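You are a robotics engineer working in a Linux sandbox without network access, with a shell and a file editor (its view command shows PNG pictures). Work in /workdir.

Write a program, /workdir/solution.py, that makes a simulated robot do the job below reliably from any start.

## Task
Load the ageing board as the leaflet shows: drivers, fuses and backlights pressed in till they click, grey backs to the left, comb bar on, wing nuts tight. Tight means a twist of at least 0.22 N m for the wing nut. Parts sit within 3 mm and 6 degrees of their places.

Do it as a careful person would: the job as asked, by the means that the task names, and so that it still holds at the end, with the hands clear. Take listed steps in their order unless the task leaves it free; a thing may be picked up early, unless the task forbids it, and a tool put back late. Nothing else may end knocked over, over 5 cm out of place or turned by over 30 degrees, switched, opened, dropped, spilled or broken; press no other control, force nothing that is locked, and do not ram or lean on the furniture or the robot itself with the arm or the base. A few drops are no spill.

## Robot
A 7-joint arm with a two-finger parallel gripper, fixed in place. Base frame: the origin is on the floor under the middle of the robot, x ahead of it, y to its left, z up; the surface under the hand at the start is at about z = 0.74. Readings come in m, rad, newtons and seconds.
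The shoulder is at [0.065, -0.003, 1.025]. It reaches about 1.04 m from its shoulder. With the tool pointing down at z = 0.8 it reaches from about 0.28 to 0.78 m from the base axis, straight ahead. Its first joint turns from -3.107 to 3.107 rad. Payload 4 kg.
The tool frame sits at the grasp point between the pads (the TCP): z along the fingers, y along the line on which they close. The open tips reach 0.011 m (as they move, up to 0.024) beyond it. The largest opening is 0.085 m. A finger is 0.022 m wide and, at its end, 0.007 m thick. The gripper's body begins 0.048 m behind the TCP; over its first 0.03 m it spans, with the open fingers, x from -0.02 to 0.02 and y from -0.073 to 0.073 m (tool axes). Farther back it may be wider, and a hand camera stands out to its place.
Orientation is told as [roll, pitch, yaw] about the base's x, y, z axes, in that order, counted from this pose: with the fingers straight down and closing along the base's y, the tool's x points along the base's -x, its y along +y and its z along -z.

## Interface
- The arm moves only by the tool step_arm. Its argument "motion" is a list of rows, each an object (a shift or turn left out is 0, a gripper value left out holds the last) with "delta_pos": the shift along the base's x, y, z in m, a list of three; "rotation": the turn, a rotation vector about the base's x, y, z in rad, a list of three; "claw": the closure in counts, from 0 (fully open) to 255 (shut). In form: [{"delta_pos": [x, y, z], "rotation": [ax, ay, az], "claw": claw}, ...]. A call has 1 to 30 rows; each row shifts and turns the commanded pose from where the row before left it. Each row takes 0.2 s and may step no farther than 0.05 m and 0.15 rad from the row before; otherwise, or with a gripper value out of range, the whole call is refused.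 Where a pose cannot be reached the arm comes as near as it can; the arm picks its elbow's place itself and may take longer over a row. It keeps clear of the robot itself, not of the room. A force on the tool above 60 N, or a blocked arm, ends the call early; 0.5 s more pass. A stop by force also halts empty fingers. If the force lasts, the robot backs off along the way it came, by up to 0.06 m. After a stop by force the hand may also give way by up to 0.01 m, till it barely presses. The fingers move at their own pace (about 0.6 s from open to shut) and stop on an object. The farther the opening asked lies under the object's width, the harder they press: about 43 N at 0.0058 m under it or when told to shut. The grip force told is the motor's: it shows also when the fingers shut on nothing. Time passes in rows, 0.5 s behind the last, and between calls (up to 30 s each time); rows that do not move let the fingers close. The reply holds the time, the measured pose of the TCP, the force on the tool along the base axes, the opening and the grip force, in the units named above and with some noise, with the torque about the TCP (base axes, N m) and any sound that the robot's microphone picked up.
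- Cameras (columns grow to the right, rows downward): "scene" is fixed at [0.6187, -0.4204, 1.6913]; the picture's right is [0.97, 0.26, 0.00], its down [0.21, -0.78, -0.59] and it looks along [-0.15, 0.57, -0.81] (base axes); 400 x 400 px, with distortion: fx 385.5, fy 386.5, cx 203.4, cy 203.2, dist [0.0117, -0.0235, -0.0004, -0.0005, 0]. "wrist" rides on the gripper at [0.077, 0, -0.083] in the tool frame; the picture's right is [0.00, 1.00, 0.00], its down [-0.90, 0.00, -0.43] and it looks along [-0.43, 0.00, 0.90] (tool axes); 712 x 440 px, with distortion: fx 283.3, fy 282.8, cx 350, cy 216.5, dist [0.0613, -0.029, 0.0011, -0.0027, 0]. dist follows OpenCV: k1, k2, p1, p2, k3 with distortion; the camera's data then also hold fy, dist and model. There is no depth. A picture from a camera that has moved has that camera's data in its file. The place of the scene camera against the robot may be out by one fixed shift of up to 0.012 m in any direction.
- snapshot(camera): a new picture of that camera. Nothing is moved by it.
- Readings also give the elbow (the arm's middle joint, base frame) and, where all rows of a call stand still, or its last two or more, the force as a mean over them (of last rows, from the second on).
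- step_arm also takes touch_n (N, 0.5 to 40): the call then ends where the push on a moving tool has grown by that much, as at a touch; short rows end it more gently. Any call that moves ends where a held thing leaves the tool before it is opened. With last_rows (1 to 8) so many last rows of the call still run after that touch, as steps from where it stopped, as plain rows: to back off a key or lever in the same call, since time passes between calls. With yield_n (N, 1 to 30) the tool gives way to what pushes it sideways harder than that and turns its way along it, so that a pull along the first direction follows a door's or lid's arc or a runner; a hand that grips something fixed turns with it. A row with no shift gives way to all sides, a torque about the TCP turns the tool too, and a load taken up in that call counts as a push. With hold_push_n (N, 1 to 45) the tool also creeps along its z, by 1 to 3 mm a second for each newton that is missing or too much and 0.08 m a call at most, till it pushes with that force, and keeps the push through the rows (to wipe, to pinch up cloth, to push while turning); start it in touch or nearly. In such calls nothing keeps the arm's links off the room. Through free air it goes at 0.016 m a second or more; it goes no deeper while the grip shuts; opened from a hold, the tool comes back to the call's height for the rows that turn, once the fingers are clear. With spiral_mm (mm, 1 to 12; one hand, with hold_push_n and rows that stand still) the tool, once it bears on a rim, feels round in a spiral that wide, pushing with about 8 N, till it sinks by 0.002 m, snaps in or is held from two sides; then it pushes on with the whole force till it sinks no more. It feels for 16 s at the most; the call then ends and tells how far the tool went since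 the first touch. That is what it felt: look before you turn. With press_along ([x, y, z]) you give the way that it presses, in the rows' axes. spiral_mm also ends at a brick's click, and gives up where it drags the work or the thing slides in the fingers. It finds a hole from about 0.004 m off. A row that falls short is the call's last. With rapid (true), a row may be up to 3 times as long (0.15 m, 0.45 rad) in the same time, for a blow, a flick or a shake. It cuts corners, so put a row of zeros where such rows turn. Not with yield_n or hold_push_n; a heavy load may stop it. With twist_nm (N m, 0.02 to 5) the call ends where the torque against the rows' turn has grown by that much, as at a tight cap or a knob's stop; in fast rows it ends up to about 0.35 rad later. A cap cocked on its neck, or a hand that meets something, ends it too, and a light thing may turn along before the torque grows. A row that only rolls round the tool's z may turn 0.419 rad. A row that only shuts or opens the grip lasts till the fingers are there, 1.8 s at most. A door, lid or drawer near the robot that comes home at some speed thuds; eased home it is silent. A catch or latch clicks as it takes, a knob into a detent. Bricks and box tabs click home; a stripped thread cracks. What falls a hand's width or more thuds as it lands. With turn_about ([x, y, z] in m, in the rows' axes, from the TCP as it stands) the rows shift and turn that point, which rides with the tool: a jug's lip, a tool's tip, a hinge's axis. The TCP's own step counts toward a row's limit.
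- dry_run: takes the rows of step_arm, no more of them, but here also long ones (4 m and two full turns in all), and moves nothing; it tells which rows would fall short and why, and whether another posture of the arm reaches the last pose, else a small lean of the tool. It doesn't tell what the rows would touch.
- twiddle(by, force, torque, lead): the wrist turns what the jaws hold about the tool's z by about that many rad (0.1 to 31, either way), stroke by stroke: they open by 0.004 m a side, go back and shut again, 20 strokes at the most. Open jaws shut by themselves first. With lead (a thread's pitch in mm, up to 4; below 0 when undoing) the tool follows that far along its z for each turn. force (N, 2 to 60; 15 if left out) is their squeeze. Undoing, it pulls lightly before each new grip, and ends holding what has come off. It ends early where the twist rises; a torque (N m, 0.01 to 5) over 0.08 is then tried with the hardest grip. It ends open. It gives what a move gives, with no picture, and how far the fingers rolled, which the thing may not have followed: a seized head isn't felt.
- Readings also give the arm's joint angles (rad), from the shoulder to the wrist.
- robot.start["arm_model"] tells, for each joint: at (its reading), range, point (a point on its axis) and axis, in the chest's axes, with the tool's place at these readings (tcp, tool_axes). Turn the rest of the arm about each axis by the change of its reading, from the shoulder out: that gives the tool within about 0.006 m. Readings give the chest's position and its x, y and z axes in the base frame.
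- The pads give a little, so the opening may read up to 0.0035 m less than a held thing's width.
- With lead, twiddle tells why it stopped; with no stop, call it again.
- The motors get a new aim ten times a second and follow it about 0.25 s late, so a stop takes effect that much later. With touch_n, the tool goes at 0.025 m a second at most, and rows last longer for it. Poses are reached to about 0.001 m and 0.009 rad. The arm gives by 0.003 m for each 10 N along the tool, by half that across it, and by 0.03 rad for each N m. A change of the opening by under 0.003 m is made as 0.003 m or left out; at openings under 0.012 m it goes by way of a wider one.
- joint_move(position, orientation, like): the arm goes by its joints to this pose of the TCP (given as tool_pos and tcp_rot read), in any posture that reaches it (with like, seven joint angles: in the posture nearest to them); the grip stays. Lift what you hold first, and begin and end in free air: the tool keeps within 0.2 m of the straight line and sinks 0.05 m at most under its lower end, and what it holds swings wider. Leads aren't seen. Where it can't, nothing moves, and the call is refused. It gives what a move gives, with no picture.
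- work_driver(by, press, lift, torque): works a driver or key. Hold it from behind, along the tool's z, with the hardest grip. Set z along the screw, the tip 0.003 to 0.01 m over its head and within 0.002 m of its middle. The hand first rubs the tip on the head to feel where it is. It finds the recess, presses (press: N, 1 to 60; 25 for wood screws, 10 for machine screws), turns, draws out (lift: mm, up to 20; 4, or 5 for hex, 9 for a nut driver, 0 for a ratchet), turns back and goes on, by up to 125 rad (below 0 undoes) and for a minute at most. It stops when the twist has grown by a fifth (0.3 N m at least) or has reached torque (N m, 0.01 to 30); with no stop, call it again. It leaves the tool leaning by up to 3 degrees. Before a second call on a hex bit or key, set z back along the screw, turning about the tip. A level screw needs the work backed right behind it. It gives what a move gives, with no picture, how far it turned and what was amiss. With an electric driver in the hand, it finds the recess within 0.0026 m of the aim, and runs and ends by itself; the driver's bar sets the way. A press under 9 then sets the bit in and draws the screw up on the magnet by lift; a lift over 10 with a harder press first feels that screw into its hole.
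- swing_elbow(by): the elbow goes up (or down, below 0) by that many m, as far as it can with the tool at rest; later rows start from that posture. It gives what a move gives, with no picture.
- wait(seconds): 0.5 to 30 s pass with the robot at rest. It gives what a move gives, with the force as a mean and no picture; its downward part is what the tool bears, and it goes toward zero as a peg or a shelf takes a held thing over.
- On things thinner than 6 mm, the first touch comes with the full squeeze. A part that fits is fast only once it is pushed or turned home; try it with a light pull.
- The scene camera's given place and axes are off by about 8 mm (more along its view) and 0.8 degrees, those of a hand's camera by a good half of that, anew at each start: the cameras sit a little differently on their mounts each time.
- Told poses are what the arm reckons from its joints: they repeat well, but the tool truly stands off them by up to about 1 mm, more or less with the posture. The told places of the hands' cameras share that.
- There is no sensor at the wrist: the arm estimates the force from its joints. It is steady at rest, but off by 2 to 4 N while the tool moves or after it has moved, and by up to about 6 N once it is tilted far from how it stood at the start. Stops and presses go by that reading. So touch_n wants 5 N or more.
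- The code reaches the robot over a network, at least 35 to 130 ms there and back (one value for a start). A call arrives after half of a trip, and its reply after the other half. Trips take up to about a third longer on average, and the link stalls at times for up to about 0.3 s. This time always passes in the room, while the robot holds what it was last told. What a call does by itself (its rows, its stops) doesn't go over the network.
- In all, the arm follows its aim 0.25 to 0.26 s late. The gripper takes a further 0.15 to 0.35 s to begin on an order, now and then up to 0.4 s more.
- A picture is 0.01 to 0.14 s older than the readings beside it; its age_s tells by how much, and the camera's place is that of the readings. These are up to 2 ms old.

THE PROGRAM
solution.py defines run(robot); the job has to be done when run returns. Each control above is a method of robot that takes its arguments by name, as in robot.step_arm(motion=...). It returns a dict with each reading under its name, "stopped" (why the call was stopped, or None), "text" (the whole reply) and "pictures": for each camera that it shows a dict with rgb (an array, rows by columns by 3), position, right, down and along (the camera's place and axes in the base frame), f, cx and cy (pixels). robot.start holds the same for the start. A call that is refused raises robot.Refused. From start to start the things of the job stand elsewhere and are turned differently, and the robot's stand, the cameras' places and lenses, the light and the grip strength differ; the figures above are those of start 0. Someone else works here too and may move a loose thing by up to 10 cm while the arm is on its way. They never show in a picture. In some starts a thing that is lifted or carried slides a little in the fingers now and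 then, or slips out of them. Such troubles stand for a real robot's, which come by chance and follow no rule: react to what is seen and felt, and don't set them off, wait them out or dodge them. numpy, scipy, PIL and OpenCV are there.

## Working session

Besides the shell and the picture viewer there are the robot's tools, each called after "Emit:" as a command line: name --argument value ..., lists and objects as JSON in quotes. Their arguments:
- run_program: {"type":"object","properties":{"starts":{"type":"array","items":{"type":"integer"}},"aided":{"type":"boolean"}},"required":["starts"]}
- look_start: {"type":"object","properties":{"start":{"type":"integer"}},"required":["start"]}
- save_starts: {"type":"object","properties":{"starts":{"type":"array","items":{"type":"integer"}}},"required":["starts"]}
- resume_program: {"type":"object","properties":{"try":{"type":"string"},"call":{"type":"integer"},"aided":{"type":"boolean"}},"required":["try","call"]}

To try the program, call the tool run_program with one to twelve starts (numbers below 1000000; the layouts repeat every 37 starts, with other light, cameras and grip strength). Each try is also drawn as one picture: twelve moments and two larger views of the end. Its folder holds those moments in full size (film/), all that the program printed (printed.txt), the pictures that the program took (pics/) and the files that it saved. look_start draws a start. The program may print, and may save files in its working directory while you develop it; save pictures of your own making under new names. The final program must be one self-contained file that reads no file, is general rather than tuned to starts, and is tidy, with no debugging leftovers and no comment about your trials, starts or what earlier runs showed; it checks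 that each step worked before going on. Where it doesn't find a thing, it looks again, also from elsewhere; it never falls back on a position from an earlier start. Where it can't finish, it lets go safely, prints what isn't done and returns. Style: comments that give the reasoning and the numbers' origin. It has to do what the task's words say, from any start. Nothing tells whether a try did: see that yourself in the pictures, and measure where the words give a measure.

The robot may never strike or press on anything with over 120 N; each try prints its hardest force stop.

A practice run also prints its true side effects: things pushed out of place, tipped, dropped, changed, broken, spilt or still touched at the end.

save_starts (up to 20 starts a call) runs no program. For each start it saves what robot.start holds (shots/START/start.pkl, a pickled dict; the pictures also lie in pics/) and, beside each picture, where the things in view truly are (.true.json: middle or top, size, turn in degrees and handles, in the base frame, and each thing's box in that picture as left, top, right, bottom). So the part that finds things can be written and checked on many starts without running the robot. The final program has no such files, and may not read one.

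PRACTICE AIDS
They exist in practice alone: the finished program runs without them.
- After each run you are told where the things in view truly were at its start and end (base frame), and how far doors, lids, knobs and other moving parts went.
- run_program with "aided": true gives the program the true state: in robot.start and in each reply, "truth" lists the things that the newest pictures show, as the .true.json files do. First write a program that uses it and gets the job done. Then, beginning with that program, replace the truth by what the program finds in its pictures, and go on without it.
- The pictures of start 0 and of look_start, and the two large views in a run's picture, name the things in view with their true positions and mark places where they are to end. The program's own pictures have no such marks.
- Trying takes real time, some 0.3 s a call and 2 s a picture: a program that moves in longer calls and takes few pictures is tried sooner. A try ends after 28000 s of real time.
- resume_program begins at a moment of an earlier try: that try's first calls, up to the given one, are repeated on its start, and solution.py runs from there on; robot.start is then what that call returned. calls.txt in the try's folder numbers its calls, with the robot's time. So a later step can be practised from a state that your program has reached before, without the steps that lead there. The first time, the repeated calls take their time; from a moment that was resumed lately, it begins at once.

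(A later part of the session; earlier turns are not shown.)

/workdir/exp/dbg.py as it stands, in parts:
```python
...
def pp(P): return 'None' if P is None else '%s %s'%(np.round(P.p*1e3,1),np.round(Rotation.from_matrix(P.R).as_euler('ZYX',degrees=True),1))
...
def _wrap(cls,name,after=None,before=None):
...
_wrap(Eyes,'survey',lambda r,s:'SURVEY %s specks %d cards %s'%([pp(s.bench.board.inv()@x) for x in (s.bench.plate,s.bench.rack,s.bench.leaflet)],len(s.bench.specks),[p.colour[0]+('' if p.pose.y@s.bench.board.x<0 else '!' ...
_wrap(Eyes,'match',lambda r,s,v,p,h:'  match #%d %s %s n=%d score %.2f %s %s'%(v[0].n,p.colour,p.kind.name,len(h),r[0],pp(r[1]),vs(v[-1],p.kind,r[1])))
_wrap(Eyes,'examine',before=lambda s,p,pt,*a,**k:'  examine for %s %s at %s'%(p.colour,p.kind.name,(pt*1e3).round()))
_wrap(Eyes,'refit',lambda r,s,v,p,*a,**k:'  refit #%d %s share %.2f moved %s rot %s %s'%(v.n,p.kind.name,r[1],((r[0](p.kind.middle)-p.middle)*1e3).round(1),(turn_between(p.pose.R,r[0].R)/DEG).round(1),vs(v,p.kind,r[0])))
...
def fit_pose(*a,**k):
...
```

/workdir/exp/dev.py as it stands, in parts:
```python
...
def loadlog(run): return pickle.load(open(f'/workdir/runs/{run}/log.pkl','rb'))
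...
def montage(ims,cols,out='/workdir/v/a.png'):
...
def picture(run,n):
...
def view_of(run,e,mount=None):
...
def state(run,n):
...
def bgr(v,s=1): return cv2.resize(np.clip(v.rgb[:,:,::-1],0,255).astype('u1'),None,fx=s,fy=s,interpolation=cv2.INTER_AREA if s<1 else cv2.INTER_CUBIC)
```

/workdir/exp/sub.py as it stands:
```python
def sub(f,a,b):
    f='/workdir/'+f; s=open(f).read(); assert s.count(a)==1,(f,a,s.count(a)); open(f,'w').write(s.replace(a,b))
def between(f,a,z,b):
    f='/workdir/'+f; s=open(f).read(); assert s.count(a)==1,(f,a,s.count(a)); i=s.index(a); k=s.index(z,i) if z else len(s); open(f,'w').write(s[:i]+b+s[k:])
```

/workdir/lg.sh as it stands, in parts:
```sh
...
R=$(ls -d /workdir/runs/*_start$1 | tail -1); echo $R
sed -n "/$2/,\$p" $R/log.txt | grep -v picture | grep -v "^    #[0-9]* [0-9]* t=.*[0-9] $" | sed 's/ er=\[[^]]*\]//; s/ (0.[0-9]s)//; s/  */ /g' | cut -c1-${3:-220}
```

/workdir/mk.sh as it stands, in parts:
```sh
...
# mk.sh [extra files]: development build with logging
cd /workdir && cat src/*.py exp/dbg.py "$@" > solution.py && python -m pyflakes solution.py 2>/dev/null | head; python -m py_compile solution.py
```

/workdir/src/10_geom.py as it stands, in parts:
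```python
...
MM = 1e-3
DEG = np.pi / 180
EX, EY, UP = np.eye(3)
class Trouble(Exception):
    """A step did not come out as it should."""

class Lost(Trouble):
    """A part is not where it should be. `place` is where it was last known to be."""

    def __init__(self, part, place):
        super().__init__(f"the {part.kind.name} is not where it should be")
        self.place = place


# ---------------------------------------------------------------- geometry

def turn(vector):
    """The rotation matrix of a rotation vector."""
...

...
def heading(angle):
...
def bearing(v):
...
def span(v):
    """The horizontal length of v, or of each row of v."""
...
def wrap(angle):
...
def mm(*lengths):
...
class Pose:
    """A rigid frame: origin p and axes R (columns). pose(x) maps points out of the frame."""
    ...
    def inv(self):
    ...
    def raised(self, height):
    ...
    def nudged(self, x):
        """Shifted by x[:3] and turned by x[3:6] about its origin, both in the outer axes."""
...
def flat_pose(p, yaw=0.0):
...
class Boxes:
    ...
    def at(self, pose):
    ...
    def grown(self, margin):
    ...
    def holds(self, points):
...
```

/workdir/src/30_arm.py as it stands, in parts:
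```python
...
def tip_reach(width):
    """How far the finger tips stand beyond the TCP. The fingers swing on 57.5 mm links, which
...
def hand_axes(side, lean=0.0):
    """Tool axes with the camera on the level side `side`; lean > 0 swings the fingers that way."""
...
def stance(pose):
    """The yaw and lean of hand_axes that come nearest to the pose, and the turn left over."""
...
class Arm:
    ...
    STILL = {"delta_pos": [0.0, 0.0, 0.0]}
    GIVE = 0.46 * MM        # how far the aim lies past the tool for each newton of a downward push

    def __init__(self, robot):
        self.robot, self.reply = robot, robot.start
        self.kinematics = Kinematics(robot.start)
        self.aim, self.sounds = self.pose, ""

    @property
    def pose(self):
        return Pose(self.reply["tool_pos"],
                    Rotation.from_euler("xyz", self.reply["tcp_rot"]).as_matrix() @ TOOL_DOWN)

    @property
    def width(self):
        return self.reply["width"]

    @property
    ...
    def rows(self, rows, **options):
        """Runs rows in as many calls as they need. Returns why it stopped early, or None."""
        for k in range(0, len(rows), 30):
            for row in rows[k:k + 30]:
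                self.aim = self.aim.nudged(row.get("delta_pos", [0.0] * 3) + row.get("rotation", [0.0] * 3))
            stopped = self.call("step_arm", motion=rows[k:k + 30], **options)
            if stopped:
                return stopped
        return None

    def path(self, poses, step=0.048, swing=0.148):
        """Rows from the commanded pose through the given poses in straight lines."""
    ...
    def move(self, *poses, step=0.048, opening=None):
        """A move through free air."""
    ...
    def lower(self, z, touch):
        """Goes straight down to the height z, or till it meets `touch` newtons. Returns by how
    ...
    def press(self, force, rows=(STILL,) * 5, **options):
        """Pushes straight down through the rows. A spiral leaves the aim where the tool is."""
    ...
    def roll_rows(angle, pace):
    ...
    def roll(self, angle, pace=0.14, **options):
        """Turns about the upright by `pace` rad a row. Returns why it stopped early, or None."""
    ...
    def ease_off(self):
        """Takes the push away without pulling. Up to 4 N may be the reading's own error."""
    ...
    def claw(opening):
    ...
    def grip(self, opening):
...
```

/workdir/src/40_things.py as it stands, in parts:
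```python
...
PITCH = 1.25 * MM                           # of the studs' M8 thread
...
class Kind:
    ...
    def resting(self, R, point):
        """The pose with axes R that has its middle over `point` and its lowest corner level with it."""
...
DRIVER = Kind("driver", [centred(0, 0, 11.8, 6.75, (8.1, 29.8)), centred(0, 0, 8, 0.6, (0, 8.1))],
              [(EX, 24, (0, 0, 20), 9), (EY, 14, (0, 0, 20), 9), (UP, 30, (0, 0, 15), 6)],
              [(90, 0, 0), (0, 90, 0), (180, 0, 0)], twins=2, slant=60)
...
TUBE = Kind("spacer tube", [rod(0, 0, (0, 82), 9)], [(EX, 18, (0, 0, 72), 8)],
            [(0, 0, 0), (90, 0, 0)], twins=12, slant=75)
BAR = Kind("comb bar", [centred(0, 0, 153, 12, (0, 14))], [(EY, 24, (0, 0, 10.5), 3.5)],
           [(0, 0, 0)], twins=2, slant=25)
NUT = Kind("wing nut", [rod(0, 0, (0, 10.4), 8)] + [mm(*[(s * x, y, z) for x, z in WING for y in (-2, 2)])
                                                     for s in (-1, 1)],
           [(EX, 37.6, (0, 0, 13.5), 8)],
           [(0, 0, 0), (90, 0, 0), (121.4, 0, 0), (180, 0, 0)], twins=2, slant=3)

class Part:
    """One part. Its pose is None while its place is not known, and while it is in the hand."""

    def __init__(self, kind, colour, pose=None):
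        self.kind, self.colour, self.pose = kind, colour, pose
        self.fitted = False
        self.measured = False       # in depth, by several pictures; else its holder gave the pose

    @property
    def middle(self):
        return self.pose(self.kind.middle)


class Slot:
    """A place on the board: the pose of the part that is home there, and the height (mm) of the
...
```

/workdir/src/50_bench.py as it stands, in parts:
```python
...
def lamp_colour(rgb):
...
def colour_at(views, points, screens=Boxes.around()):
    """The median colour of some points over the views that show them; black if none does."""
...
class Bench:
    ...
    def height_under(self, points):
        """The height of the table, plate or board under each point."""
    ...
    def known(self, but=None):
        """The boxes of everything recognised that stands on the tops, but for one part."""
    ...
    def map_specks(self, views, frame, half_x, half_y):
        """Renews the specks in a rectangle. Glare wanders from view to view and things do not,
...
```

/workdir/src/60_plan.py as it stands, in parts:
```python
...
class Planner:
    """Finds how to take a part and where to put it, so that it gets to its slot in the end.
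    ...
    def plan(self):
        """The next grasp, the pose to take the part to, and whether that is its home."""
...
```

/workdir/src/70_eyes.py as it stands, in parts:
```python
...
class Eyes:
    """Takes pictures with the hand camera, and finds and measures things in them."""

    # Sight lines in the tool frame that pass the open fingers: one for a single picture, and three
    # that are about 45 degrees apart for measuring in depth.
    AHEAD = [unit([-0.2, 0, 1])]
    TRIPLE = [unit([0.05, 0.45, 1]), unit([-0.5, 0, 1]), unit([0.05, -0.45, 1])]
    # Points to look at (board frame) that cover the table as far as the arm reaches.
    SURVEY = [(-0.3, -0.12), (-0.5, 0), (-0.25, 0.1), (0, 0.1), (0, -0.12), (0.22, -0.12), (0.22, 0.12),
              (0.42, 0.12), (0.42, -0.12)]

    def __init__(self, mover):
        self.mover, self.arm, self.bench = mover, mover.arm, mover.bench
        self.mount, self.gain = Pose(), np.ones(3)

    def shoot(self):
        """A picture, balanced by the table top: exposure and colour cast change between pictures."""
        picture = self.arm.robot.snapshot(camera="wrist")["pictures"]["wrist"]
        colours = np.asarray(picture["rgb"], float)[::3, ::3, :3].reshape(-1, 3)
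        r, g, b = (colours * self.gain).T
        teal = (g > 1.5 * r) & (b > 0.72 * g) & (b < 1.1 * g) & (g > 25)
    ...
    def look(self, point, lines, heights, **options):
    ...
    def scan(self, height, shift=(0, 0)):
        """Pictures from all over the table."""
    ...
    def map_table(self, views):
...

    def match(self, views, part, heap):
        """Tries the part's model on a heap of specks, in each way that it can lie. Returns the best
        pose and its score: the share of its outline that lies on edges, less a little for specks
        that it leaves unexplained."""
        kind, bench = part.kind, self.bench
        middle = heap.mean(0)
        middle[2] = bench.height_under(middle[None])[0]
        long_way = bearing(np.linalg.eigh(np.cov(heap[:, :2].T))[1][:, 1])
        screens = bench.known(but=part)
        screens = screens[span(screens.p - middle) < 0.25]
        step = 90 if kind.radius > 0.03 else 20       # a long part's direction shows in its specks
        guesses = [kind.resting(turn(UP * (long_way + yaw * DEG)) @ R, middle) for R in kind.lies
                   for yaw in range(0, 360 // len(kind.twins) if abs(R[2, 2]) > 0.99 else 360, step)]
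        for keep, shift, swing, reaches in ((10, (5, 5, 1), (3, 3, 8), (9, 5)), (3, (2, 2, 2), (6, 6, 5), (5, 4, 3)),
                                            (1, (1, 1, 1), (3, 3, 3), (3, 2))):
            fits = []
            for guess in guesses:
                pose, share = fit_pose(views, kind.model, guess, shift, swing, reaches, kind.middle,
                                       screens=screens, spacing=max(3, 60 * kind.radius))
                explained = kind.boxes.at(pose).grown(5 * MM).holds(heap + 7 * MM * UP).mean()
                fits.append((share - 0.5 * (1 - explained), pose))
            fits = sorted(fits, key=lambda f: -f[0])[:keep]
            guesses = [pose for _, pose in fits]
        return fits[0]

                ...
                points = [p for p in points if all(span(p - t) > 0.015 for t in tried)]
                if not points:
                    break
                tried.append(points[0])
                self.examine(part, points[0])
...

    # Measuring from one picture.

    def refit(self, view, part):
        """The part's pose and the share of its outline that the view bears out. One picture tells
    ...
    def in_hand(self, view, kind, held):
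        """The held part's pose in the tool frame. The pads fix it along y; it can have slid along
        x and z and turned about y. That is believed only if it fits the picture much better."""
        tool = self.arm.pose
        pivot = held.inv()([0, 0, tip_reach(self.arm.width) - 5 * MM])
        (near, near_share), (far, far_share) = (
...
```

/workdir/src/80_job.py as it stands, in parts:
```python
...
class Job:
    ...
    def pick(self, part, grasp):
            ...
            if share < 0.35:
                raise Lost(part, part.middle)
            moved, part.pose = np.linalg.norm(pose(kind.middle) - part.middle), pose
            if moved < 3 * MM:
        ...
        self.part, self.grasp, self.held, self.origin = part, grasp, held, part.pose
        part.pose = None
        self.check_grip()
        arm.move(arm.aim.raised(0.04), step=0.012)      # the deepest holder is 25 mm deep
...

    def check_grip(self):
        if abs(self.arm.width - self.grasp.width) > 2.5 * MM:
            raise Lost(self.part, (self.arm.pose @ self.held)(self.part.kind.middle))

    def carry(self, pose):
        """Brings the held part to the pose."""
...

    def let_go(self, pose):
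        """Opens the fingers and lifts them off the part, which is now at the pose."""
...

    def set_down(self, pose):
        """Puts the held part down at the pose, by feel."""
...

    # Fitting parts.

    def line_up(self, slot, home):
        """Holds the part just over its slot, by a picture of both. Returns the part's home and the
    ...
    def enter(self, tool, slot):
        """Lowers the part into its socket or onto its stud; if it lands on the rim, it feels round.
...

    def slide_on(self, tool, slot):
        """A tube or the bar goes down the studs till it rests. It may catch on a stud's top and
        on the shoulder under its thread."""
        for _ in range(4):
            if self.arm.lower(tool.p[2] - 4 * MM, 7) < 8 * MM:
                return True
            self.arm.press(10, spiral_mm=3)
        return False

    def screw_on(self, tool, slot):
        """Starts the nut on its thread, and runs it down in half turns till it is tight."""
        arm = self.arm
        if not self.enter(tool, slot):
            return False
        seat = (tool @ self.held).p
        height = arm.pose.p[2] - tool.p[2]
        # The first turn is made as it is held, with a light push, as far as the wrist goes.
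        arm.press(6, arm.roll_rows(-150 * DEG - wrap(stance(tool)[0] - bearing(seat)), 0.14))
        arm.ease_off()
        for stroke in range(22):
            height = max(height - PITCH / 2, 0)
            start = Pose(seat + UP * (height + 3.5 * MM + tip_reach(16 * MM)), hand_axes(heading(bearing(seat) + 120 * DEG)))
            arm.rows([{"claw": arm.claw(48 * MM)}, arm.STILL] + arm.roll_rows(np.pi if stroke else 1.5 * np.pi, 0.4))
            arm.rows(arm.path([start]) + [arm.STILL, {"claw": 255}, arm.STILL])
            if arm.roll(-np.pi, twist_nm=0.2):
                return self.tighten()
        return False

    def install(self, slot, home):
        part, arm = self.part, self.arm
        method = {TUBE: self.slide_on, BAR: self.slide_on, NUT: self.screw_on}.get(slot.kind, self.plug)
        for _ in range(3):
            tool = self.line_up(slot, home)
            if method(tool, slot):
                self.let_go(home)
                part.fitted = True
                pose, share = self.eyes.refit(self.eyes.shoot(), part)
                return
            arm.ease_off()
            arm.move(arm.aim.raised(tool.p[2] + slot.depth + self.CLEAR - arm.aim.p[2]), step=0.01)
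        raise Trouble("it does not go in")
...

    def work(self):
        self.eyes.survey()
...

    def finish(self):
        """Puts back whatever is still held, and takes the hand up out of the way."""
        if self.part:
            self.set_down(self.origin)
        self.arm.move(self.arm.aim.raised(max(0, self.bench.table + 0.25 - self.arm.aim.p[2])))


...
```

```bash
cd /workdir && cat runs/018_start2/log.txt | grep -v picture | sed 's/ er=\[[^]]*\]//; s/ (0.[0-9]s)//; s/  */ /g; s/TRUTH.*//' | awk '/== fuse/,/== left spacer/' | cut -c1-170 | head -62
```

```text
== fuse of the white zone
 plan fuse w=5 open=15 pick yaw -56 lean 0 -> HOME yaw 89 lean 0 at [453. 8. 764.] tilt 0 hand [ 0. -0. 34.4]
 #41 7 t=79 p=[476.1 -50. 999.2] e=[ 0.1 0.2 -0.6] F=[-0.31 -0.59 1.55] Tz=-0.05 w=0.0 
 #42 17 t=83 p=[ 446.5 -301.6 999.2] e=[ 0.5 0.1 -0.6] F=[-0.27 -0.34 0.65] Tz=-0.02 w=14.8 
 #43 7 t=85 p=[ 446.3 -300.8 817. ] e=[0.3 0.9 0.2] F=[-0.13 -0.82 0.06] Tz=-0.03 w=14.8 
 refit #44 fuse share 0.88 moved [-0.9 -0.6 -0. ] rot [ 0.2 -4. 3.6] 
 #45 4 t=86 p=[ 443.4 -302. 807.2] e=[-0. 0.4 0.4] F=[ 0.4 -0.54 -0.17] Tz=0.01 w=14.8 
 #46 7{'touch_n': 12} t=88 p=[ 443.6 -302.2 781.5] e=[ 0.2 0.1 -0.3] F=[-0.8 -0.8 2.3] Tz=0.19 w=14.8 
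 #47 2 t=90 p=[ 443.5 -302.2 781.4] e=[ 0.1 0.1 -0.4] F=[-0.88 -0.7 2.13] Tz=0.17 w=5.3 
 #48 7 t=91 p=[ 443.1 -302.2 821.6] e=[-0.3 0.1 -0.2] F=[-0.6 0.31 -1.58] Tz=-0.09 w=5.3 
 #49 5 t=93 p=[ 443.5 -302.2 889.5] e=[ 0.2 0.1 -0.3] F=[-0.66 -0.56 0.05] Tz=-0.04 w=5.3 
 #50 29 t=100 p=[453.7 8.2 889.7] e=[ 0.6 0.1 -0.1] F=[-0.24 -2.56 0.06] Tz=-0.14 w=5.3 
 #51 5 t=101 p=[453.4 7.9 817.9] e=[ 0.3 -0.2 0.6] F=[-0.93 -0.77 0.45] Tz=0.03 w=5.3 
 in_hand #52 foot d(tool)=[-0.5 0. -0.2] rot [-0. 0.4 -0. ] shares [0.55 0.66] 
 board_near #52 d=[-0.8 0.9 1.1]
 #53 4 t=103 p=[452.7 9.9 810.6] e=[0.4 0.1 0.3] F=[-0.85 -0.57 0.61] Tz=0.05 w=5.3 
 line_up tool home [452.3 9.8 799.3]
 #54 3{'touch_n': 8} t=104 p=[452.8 10.1 803. ] e=[0.4 0.3 3.7] F=[-0.9 -0.6 1.2] Tz=0.08 w=5.3 ['touch']
 #55 5{'hold_push_n': 20} t=106 p=[452.7 8.9 801.5] e=[ 0.3 -0.9 -1.5] F=[-4.13 -1.52 16.61] Tz=0.13 w=5.3 
 #56 5{'hold_push_n': 30} t=107 p=[452.9 8.9 797.2] e=[ 0.5 -0.9 3.3] F=[-6.54 -2.12 26.41] Tz=0.12 w=5.3 ['heard: snap']
 seat fuse of the white zone True d=[ 0.6 -0.9 -2.1]
 #57 4 t=108 p=[453. 8.9 797.2] e=[ 0.6 -0.9 0.9] F=[-1.41 -2. 6.28] Tz=0.1 w=5.3 
 #58 3 t=110 p=[453. 8.9 797.2] e=[ 0.6 -0.9 -1. ] F=[-0.44 -2.56 1.82] Tz=0.09 w=5.3 
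 #59 2 t=111 p=[452.6 10.3 797.2] e=[ 0.2 0.5 -1. ] F=[-0.65 -1.26 0.85] Tz=0.09 w=14.8 
 #60 6 t=113 p=[452.2 10.3 833. ] e=[-0.2 0.5 -0.2] F=[-0.78 -0.31 -1.82] Tz=-0.01 w=14.8 
 refit #61 fuse share 0.87 moved [-0.9 0.5 -0. ] rot [-0.9 -0.9 0.4] 
== white backlight 1
 plan backlight w=38 open=48 pick yaw 63 lean 0 -> HOME yaw 84 lean 0 at [509. 53. 763.] tilt 0 hand [ 0. -0. 90.9]
 #62 5 t=115 p=[452.4 10.5 889.2] e=[ 0. 0.6 -0.6] F=[-1.22 -0.55 0.31] Tz=-0.07 w=14.8 
 #63 10 t=118 p=[396.3 204.9 889.3] e=[-0.2 -0.4 -0.5] F=[-0.24 -0.75 -0.59] Tz=0.04 w=47.9 
 #64 4 t=119 p=[396.9 205.3 869.8] e=[ 0.4 0. -0.2] F=[-1.3 -1.11 0.87] Tz=0.11 w=47.9 
 refit #65 backlight share 0.94 moved [-1.5 -0.7 0.1] rot [ 1.8 -0.1 -0.4] 
 #66 4 t=121 p=[394.5 203. 859.7] e=[-0.4 -0.1 -0.4] F=[-0.2 -0.17 0.96] Tz=0.06 w=47.9 
 #67 7{'touch_n': 12} t=123 p=[394.9 203.4 834.9] e=[ 0.1 0.3 -0.2] F=[ 0. -1.1 2.4] Tz=0.05 w=47.9 
 #68 2 t=124 p=[394.9 203.3 835.2] e=[0.1 0.2 0.1] F=[-0.06 -1.21 2.41] Tz=0.04 w=38.1 
 #69 7 t=126 p=[394.5 203.4 874.7] e=[-0.3 0.3 -0.4] F=[-0.1 -1.21 -0.46] Tz=-0.05 w=38.1 
 #70 6 t=128 p=[394.6 203. 999.2] e=[-0.2 -0.1 -0.6] F=[ 0.28 -0.4 0.14] Tz=0.08 w=38.1 
 #71 10 t=131 p=[509.1 53. 999.1] e=[-0.1 -0.2 -0.7] F=[-1.8 -0.46 0.17] Tz=0.06 w=38.1 
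 #72 6 t=133 p=[509.1 53.4 874.7] e=[-0.1 0.2 0.3] F=[-0.54 -1.82 -0.45] Tz=0.05 w=38.1 
 in_hand #73 foot d(tool)=[-0.7 0.1 -0.1] rot [-0.3 -0.1 0.2] shares [0.77 0.76] 
 board_near #73 d=[-0.7 1. -0.1]
 #74 4 t=134 p=[508.7 54.4 866.2] e=[-0.2 -0.2 -0. ] F=[ 0.55 -1.28 0.33] Tz=0.06 w=38.1 
 line_up tool home [508.9 54.6 854.2]
 #75 3{'touch_n': 8} t=136 p=[509.2 54.1 860.4] e=[ 0.3 -0.4 6.2] F=[ 0.5 -1.3 1.3] Tz=0.1 w=38.1 ['touch']
 #76 5{'hold_push_n': 20} t=137 p=[509.4 54.5 854.5] e=[ 0.5 -0. -5.9] F=[-2.57 -1.83 13.52] Tz=0.13 w=38.1 ['heard: snap']
 seat white backlight 1 True d=[ 0.5 -0.1 0.3]
 #77 3 t=138 p=[509.4 54.5 854.5] e=[ 0.5 -0. 0.9] F=[-1.49 -1.77 9.64] Tz=0.09 w=38.1 
 #78 3 t=140 p=[509.4 54.4 854.5] e=[ 0.5 -0.1 -2.6] F=[ 0.12 -1.61 3.97] Tz=0.12 w=38.1 
 #79 2 t=141 p=[509.4 54.4 853.4] e=[ 0.5 -0.1 -3.7] F=[ 0.41 -1.51 2.37] Tz=0.13 w=47.6 
 #80 6 t=143 p=[508.8 54.8 888.8] e=[-0.1 0.3 -3.3] F=[-0.32 -1.17 -0.63] Tz=-0.08 w=47.6 
 refit #81 backlight share 0.53 moved [-0.7 0.4 0. ] rot [0.5 0.2 3.9] 
== green backlight 2
 plan backlight w=3 open=14 pick yaw -20 lean -0 -> HOME yaw 5 lean 0 at [509. -51. 763.] tilt 0 hand [ 5. -0. 93.4]
 #82 5 t=144 p=[508.9 54.3 939.8] e=[ 0.1 -0.5 0. ] F=[-0.8 -0.2 0.11] Tz=-0.08 w=47.6 
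 #83 17 t=148 p=[551.7 205.4 940.1] e=[0.2 0.1 0.3] F=[ 0.37 -1.56 1.15] Tz=0.01 w=13.7 
 #84 5 t=150 p=[551.2 205. 872.4] e=[-0.3 -0.3 -0.1] F=[-0.03 -0.19 -0.32] Tz=0.03 w=13.7 
 refit #85 backlight share 0.68 moved [-0.6 0.9 0. ] rot [3.9 0.4 0.3] 
 #86 4 t=152 p=[551. 202.9 862.2] e=[-0.3 0.1 -0.1] F=[-0.7 -0.63 0.52] Tz=0.03 w=13.7 
 #87 7{'touch_n': 12} t=154 p=[551. 203. 837.2] e=[-0.2 0.2 -0.1] F=[ 0. -0.3 2.5] Tz=0.08 w=13.7 
 #88 2 t=155 p=[551. 201.5 836.9] e=[-0.2 -1.3 -0.4] F=[ 0.05 -1.31 2.27] Tz=0.11 w=3.1 
 #89 7 t=157 p=[551.3 202.5 877.2] e=[ 0.1 -0.3 -0.1] F=[-0.83 -0.83 -1.07] Tz=-0.08 w=2.8 
 #90 6 t=159 p=[551.4 202.6 999.8] e=[ 0.2 -0.1 0. ] F=[-1.36 -1.17 -0.24] Tz=-0.05 w=2.8 
```

```bash
cd /workdir && cat > exp/t17.py <<'E'
exec(open('/workdir/exp/dev.py').read())
run='020_start3'
ims=[]
for n in (143,152):
    v=view_of(run,n); ims.append(bgr(v))
montage(ims,2)
E
python exp/t17.py
```

```text
(no output)
```

View /workdir/v/a.png

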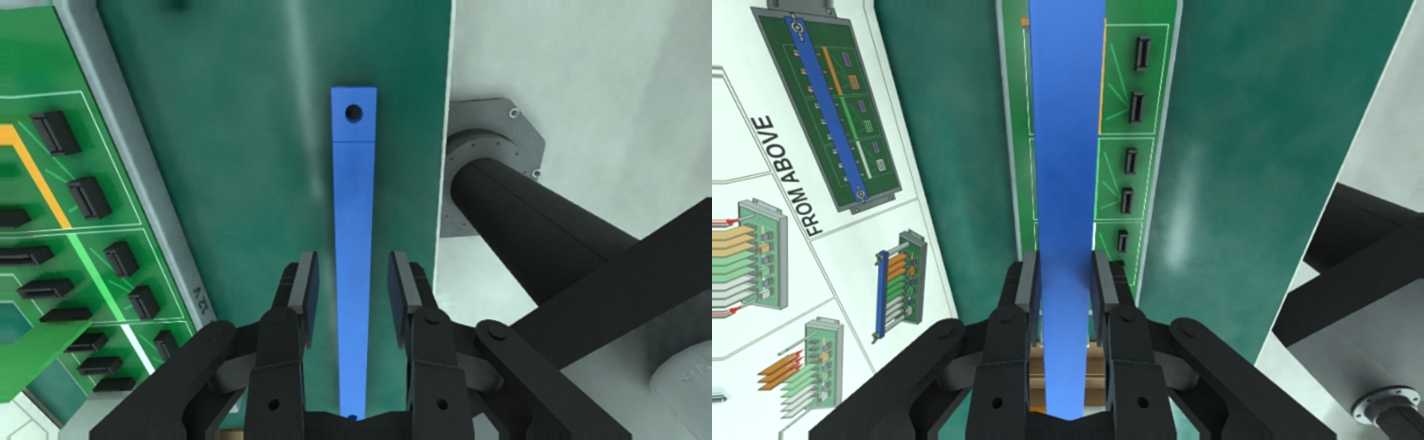

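```bash
cd /workdir
cat > /tmp/ed.py <<'E'
exec(open('/workdir/exp/sub.py').read())
between('src/10_geom.py','class Lost(Trouble):','# ---------------------------------------------------------------- geometry','')
between('src/40_things.py','class Part:','    @property\n    def middle','''class Part:
    """One part. Its pose is None while its place is not known, and while it is in the hand."""

    def __init__(self, kind, colour, pose=None):
        self.kind, self.colour, self.pose = kind, colour, pose
        self.likely = None          # the pose to look for it in first
        self.fitted = False
        self.measured = False       # in depth, by several pictures; else its holder gave the pose

    def doubt(self, likely):
        """The part has to be looked for before it is handled again."""
        self.pose, self.likely = None, likely

''')
sub('src/30_arm.py','''        if stopped:
            self.aim = Pose(self.aim.p, self.pose.R)
        return stopped
''','''        if stopped:
            self.aim = self.pose
        return stopped
''')
between('src/70_eyes.py','    def match(self','    # Measuring from one picture.','''    def settle(self, views, part, guesses, heap=None):
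        """Fits the part's model from each guess, and narrows the guesses down. Returns the best pose
        and its score: the share of its outline that lies on edges, less a little for specks of the
        heap that it leaves unexplained."""
        kind, screens = part.kind, self.bench.known(but=part)
        screens = screens[span(screens.p - guesses[0].p) < 0.25]
        for keep, shift, swing, reaches in ((10, (5, 5, 1), (3, 3, 8), (9, 5)), (3, (2, 2, 2), (6, 6, 5), (5, 4, 3)),
                                            (1, (1, 1, 1), (3, 3, 3), (3, 2))):
            fits = []
            for guess in guesses:
                pose, score = fit_pose(views, kind.model, guess, shift, swing, reaches, kind.middle,
                                       screens=screens, spacing=max(3, 60 * kind.radius))
                if heap is not None:
                    score -= 0.5 * (1 - kind.boxes.at(pose).grown(5 * MM).holds(heap + 7 * MM * UP).mean())
                fits.append((score, pose))
            fits = sorted(fits, key=lambda f: -f[0])[:keep]
            guesses = [pose for _, pose in fits]
        return fits[0]

    def match(self, views, part, heap, offsets):
        """Tries the part on a heap of specks, in each way that it can lie."""
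        kind, middle = part.kind, heap.mean(0)
        middle[2] = self.bench.height_under(middle[None])[0]
        long_way = bearing(np.linalg.eigh(np.cov(heap[:, :2].T))[1][:, 1])
        step = 90 if kind.radius > 0.03 else 20       # a long part's direction shows in its specks
        guesses = [kind.resting(turn(UP * (long_way + yaw * DEG)) @ R, middle + offset)
                   for offset in offsets for R in kind.lies
                   for yaw in range(0, 360 // len(kind.twins) if abs(R[2, 2]) > 0.99 else 360, step)]
        return self.settle(views, part, guesses, heap)

    def close_up(self, part, point):
        heights = np.array([0.17, 0.21, 0.26, 0.32]) + max(0, part.kind.radius - 0.09)
        return self.look(point, self.TRIPLE, heights, part=part)

    def examine(self, views, part, point):
        """Enters whichever of the missing parts the views show at the point."""
        bench, size = self.bench, part.kind.radius + 0.07
        bench.map_specks(views, flat_pose(point), size, size)
        missing = {(p.kind, p.colour): p for p in [*bench.parts, part] if p.pose is None}.values()
        # A nut mirrors what it lies on and leaves few specks, whose middle may be 5 mm from its own.
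        for others, offsets in ((missing, [0]), ([part], [5 * MM * heading(a) for a in np.arange(5) * 72 * DEG])):
            found = []
            for other in others:
                heaps = [h for h in bench.heaps(other) if span(h.mean(0) - point) < other.kind.radius + 0.01]
                if heaps:
                    score, pose = self.match(views, other, heaps[0], offsets)
                    if other.kind is not DRIVER or lamp_colour(colour_at(views, pose([DRIVER.middle]))) == other.colour:
                        found.append((score, pose, other))
            score, pose, other = max(found, key=lambda f: f[0], default=(0, None, None))
            if score > self.SURE:
                return bench.enter(other, pose)

    def revisit(self, part):
        """Looks at the place where the part is likely to be."""
        point = part.likely(part.kind.middle)
        views = self.close_up(part, point)
        if views:
            score, pose = self.settle(views, part, [part.likely])
            if score > self.SURE + 0.1:
                self.bench.enter(part, pose)
            else:
                self.examine(views, part, point)

    def find(self, part):
        """Looks for a part: where it is likely to be, at specks of its colour, and then, from
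        nearer and from other places, over the whole table again."""
        if part.likely:
            self.revisit(part)
        for height, shift in ((None, None), (0.36, (0.03, 0.03)), (0.28, (-0.06, -0.03)), (0.28, (0.1, 0.08))):
            if part.pose is None and height:
                self.map_table(self.scan(height, shift))
            tried = []
            while part.pose is None and len(tried) < 6:
                points = [heap.mean(0) for heap in self.bench.heaps(part)]
                points = [p for p in points if all(span(p - t) > 0.015 for t in tried)]
                if not points:
                    break
                tried.append(points[0])
                views = self.close_up(part, points[0] + 7 * MM * UP)
                if views:
                    self.examine(views, part, points[0])
        return part.pose is not None

''')
sub('src/70_eyes.py','''              (0.42, 0.12), (0.42, -0.12)]
''','''              (0.42, 0.12), (0.42, -0.12)]
    # The right model has 0.7 to 1 of its outline on edges, a wrong one under 0.45.
    SURE = 0.55
''')
sub('src/70_eyes.py','''        tool = self.arm.pose
        pivot =''','''        if kind is BAR:     # its ends are out of view, and its sides alone tell nothing new
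            return held
        tool = self.arm.pose
        pivot =''')
sub('src/80_job.py','''                raise Lost(part, part.middle)
            moved''','''                raise Trouble(f"the {kind.name} is not where it was")
            moved''')
sub('src/80_job.py','''            raise Lost(part, part.middle)
        arm.grip(0)''','''            raise Trouble(f"something keeps the fingers off the {kind.name}")
        arm.grip(0)''')
sub('src/80_job.py','''        part.pose = None
        self.check_grip()''','''        part.doubt(part.pose)
        self.check_grip()''')
between('src/80_job.py','    def check_grip','    def carry','''    def check_grip(self):
        if abs(self.arm.width - self.grasp.width) > min(2.5 * MM, self.grasp.width / 2):
            raise Trouble(f"the {self.part.kind.name} is not in the fingers as it should be")

''')
between('src/80_job.py','    def set_down','    # Fitting parts.','''    def sink(self, tool, slack, spiral=3):
        """Lowers the held part till it rests. Where it catches more than `slack` over the tool's
        pose, on the top of a stud or on the shoulder under its thread, it feels round for the hole."""
        above = np.inf
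        while True:
            before, above = above, self.arm.lower(tool.p[2] - 4 * MM, 7) - 4 * MM
            if above < slack or above > before - 2 * MM:
                return above < slack
            self.arm.press(10, spiral_mm=spiral)

    def set_down(self, pose):
        """Puts the held part down at the pose, by feel."""
        part = self.part
        self.carry(pose.raised(0.035))
        self.held = self.eyes.in_hand(self.eyes.shoot(), part.kind, self.held)
        tool = pose @ self.held.inv()
        self.arm.move(tool.raised(0.028))
        self.sink(tool, 6 * MM)
        self.let_go(pose)
        part.doubt(pose)

    def recover(self, part):
        """Frees the hand after a trouble. A part that it still holds goes back where it came from."""
        arm, bench = self.arm, self.bench
        arm.ease_off()
        if self.part:
            now = arm.pose @ self.held
            lifted = np.linalg.norm(now.p - self.origin.p) > 5 * MM
            if lifted and arm.width > 1.5 * MM:
                self.grasp = self.grasp._replace(width=arm.width, opening=max(self.grasp.opening, arm.width + 6 * MM))
                return self.set_down(self.origin)
            below = now(part.kind.middle)
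            below[2] = bench.height_under(below[None])[0]
            part.doubt(part.kind.resting(now.R, below) if lifted else self.origin)
            self.part = None
            arm.grip(max(self.grasp.opening, arm.width + 6 * MM))
        elif part.pose:
            part.doubt(part.pose)
        arm.move(arm.aim.raised(self.HOVER), step=0.015)

''')
between('src/80_job.py','    def slide_on','    def work','''    def slide_on(self, tool, slot):
        """A tube or the bar goes down the studs till it rests."""
        if not self.sink(tool, 4 * MM):
            return False
        if slot.kind is BAR:
            # One end may still sit on a stud's shoulder, 3 mm high; a wiggle under a light push frees it.
            wiggle = [self.arm.aim.nudged([*mm(1.5 * np.sin(t), 1.5 * np.sin(1.5 * t), 0), 0, 0, 0.012 * np.sin(2.5 * t)])
                      for t in np.linspace(0, 4 * np.pi, 29)[1:]]
            self.arm.press(5, self.arm.path(wiggle))
            self.arm.press(10)
        return True

    def screw_on(self, tool, slot):
        """Starts the nut on its thread, and runs it down in half turns till it is tight."""
        arm = self.arm
        if not self.enter(tool, slot):
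            return False
        seat, height = (tool @ self.held).p, arm.pose.p[2] - tool.p[2]
        # The first turn is made as it is held, with a light push, as far as the wrist goes.
        arm.press(6, arm.roll_rows(-150 * DEG - wrap(stance(tool)[0] - bearing(seat)), 0.14))
        arm.ease_off()
        # From then on the pads take the 16 mm hub, with the wings between them so that it cannot slip.
        self.grasp = self.grasp._replace(width=16 * MM, opening=48 * MM)
        axes = hand_axes(heading(bearing(seat) + 120 * DEG))
        for stroke in range(1, 25):     # about 12 are needed
            left = height - stroke * PITCH / 2
            back = (bearing(axes[:, 0]) - stance(arm.aim)[0]) % (2 * np.pi)
            arm.rows([{"claw": arm.claw(self.grasp.opening)}, arm.STILL] + arm.roll_rows(back, 0.4))
            arm.move(Pose(seat + UP * (max(left, 0) + 3.5 * MM + tip_reach(16 * MM)), axes))
            arm.grip(0)
            if self.half_turn():
                return True
        return False

    def half_turn(self):
        """Turns the nut clockwise by half a turn, unless it gets tight. Returns whether it did."""
        arm = self.arm
        end = stance(arm.aim)[0] - np.pi
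        while (left := wrap(stance(arm.aim)[0] - end - 1) + 1) > 0.1:
            if arm.roll(-left, twist_nm=0.3) and self.tighten():
                return True
        return False

    def tighten(self):
        """Turns on in small steps and reads the twist at rest after each. A reading is off by up to
        0.15 N m, so the mean of three has to reach twice the 0.22 N m that count as tight."""
        arm, twists = self.arm, []
        for _ in range(25):
            arm.rows(arm.roll_rows(-0.04, 0.05) + [arm.STILL] * 2)
            twists.append(arm.reply["wrist_torque"][2])
            if sum(twists[-3:]) / 3 > 2 * 0.22:
                return True
            if len(twists) >= 5 and sum(twists[-3:]) / 3 < 0.2:     # the stop was only noise
                break
        return False

    def install(self, slot, home):
        part, arm = self.part, self.arm
        method = {TUBE: self.slide_on, BAR: self.slide_on, NUT: self.screw_on}.get(slot.kind, self.plug)
        for _ in range(3):
            tool = self.line_up(slot, home)
            if method(tool, slot):
                self.check_grip()
                self.let_go(home)
                self.eyes.refit(self.eyes.shoot(), part)
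                part.fitted = True
                return
            arm.ease_off()
            arm.move(arm.aim.raised(tool.p[2] + slot.depth + self.CLEAR - arm.aim.p[2]), step=0.01)
        raise Trouble(f"the {slot.name} does not go in")

    def load(self, slot):
        """Brings a part of the right kind and colour to the slot."""
        spare = [p for p in self.bench.parts if (p.kind, p.colour, p.fitted) == (slot.kind, slot.colour, False)]
        if not spare:
            raise Trouble(f"there is no part for the {slot.name}")
        part, trouble = min(spare, key=lambda p: p.pose is None), Trouble("it takes too many regrasps")
        for _ in range(9):
            if part.pose is None and not self.eyes.find(part):
                raise Trouble(f"the {slot.name} was not found")
            try:
                grasp, goal, is_home = Planner(self.mover, part, self.bench.board @ slot.pose).plan()
                self.pick(part, grasp)
                if is_home:
                    return self.install(slot, goal)
                self.set_down(goal)
            except Trouble as error:
                trouble = error
                self.recover(part)
        raise trouble

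''')
sub('src/80_job.py','''        if self.part:
            self.set_down(self.origin)
        self.arm.move(self.arm.aim.raised(max(0''','''        if self.part:
            self.recover(self.part)
        self.arm.move(self.arm.aim.raised(max(0''')
sub('exp/dbg.py',"lambda r,s,v,p,h:'  match #%d","lambda r,s,v,p,h,o:'  match%s'%('+'*(len(o)>1))+' #%d")
sub('exp/dbg.py',"before=lambda s,p,pt,*a,**k:'  examine","before=lambda s,v,p,pt,*a,**k:'  examine")
open('/workdir/exp/dbg.py','a').write('''_wrap(Eyes,'revisit',lambda r,s,p:'  revisit %s -> %s'%(p.kind.name,pp(p.pose)))
_wrap(Job,'recover',lambda r,s,p:'  recovered likely %s'%pp(p.likely))
_wrap(Job,'set_down')
_wrap(Job,'tighten',lambda r,s:'  tighten %s'%r)
''')
E
python /tmp/ed.py && ./mk.sh && cat > exp/t18.py <<'E'
exec(open('/workdir/exp/dev.py').read())
run='020_start3'
L=loadlog(run); ns=[e['n'] for e in L]; k=ns.index(259)
views=[view_of(run,n) for n in ns[k:k+3]]
j=state(run,ns[k+2]); b=j.bench
part=[p for p in b.parts if p.kind is NUT and p.pose is None][0]
t=time.time(); j.eyes.examine(views,part,np.array([.701,-.068,.744])); print(part.pose and pp(part.pose),time.time()-t)
E
python exp/t18.py
```

```text
[703.8 -67.6 743.6] [-33.7  -0.3   0.1] 2.972360849380493
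```

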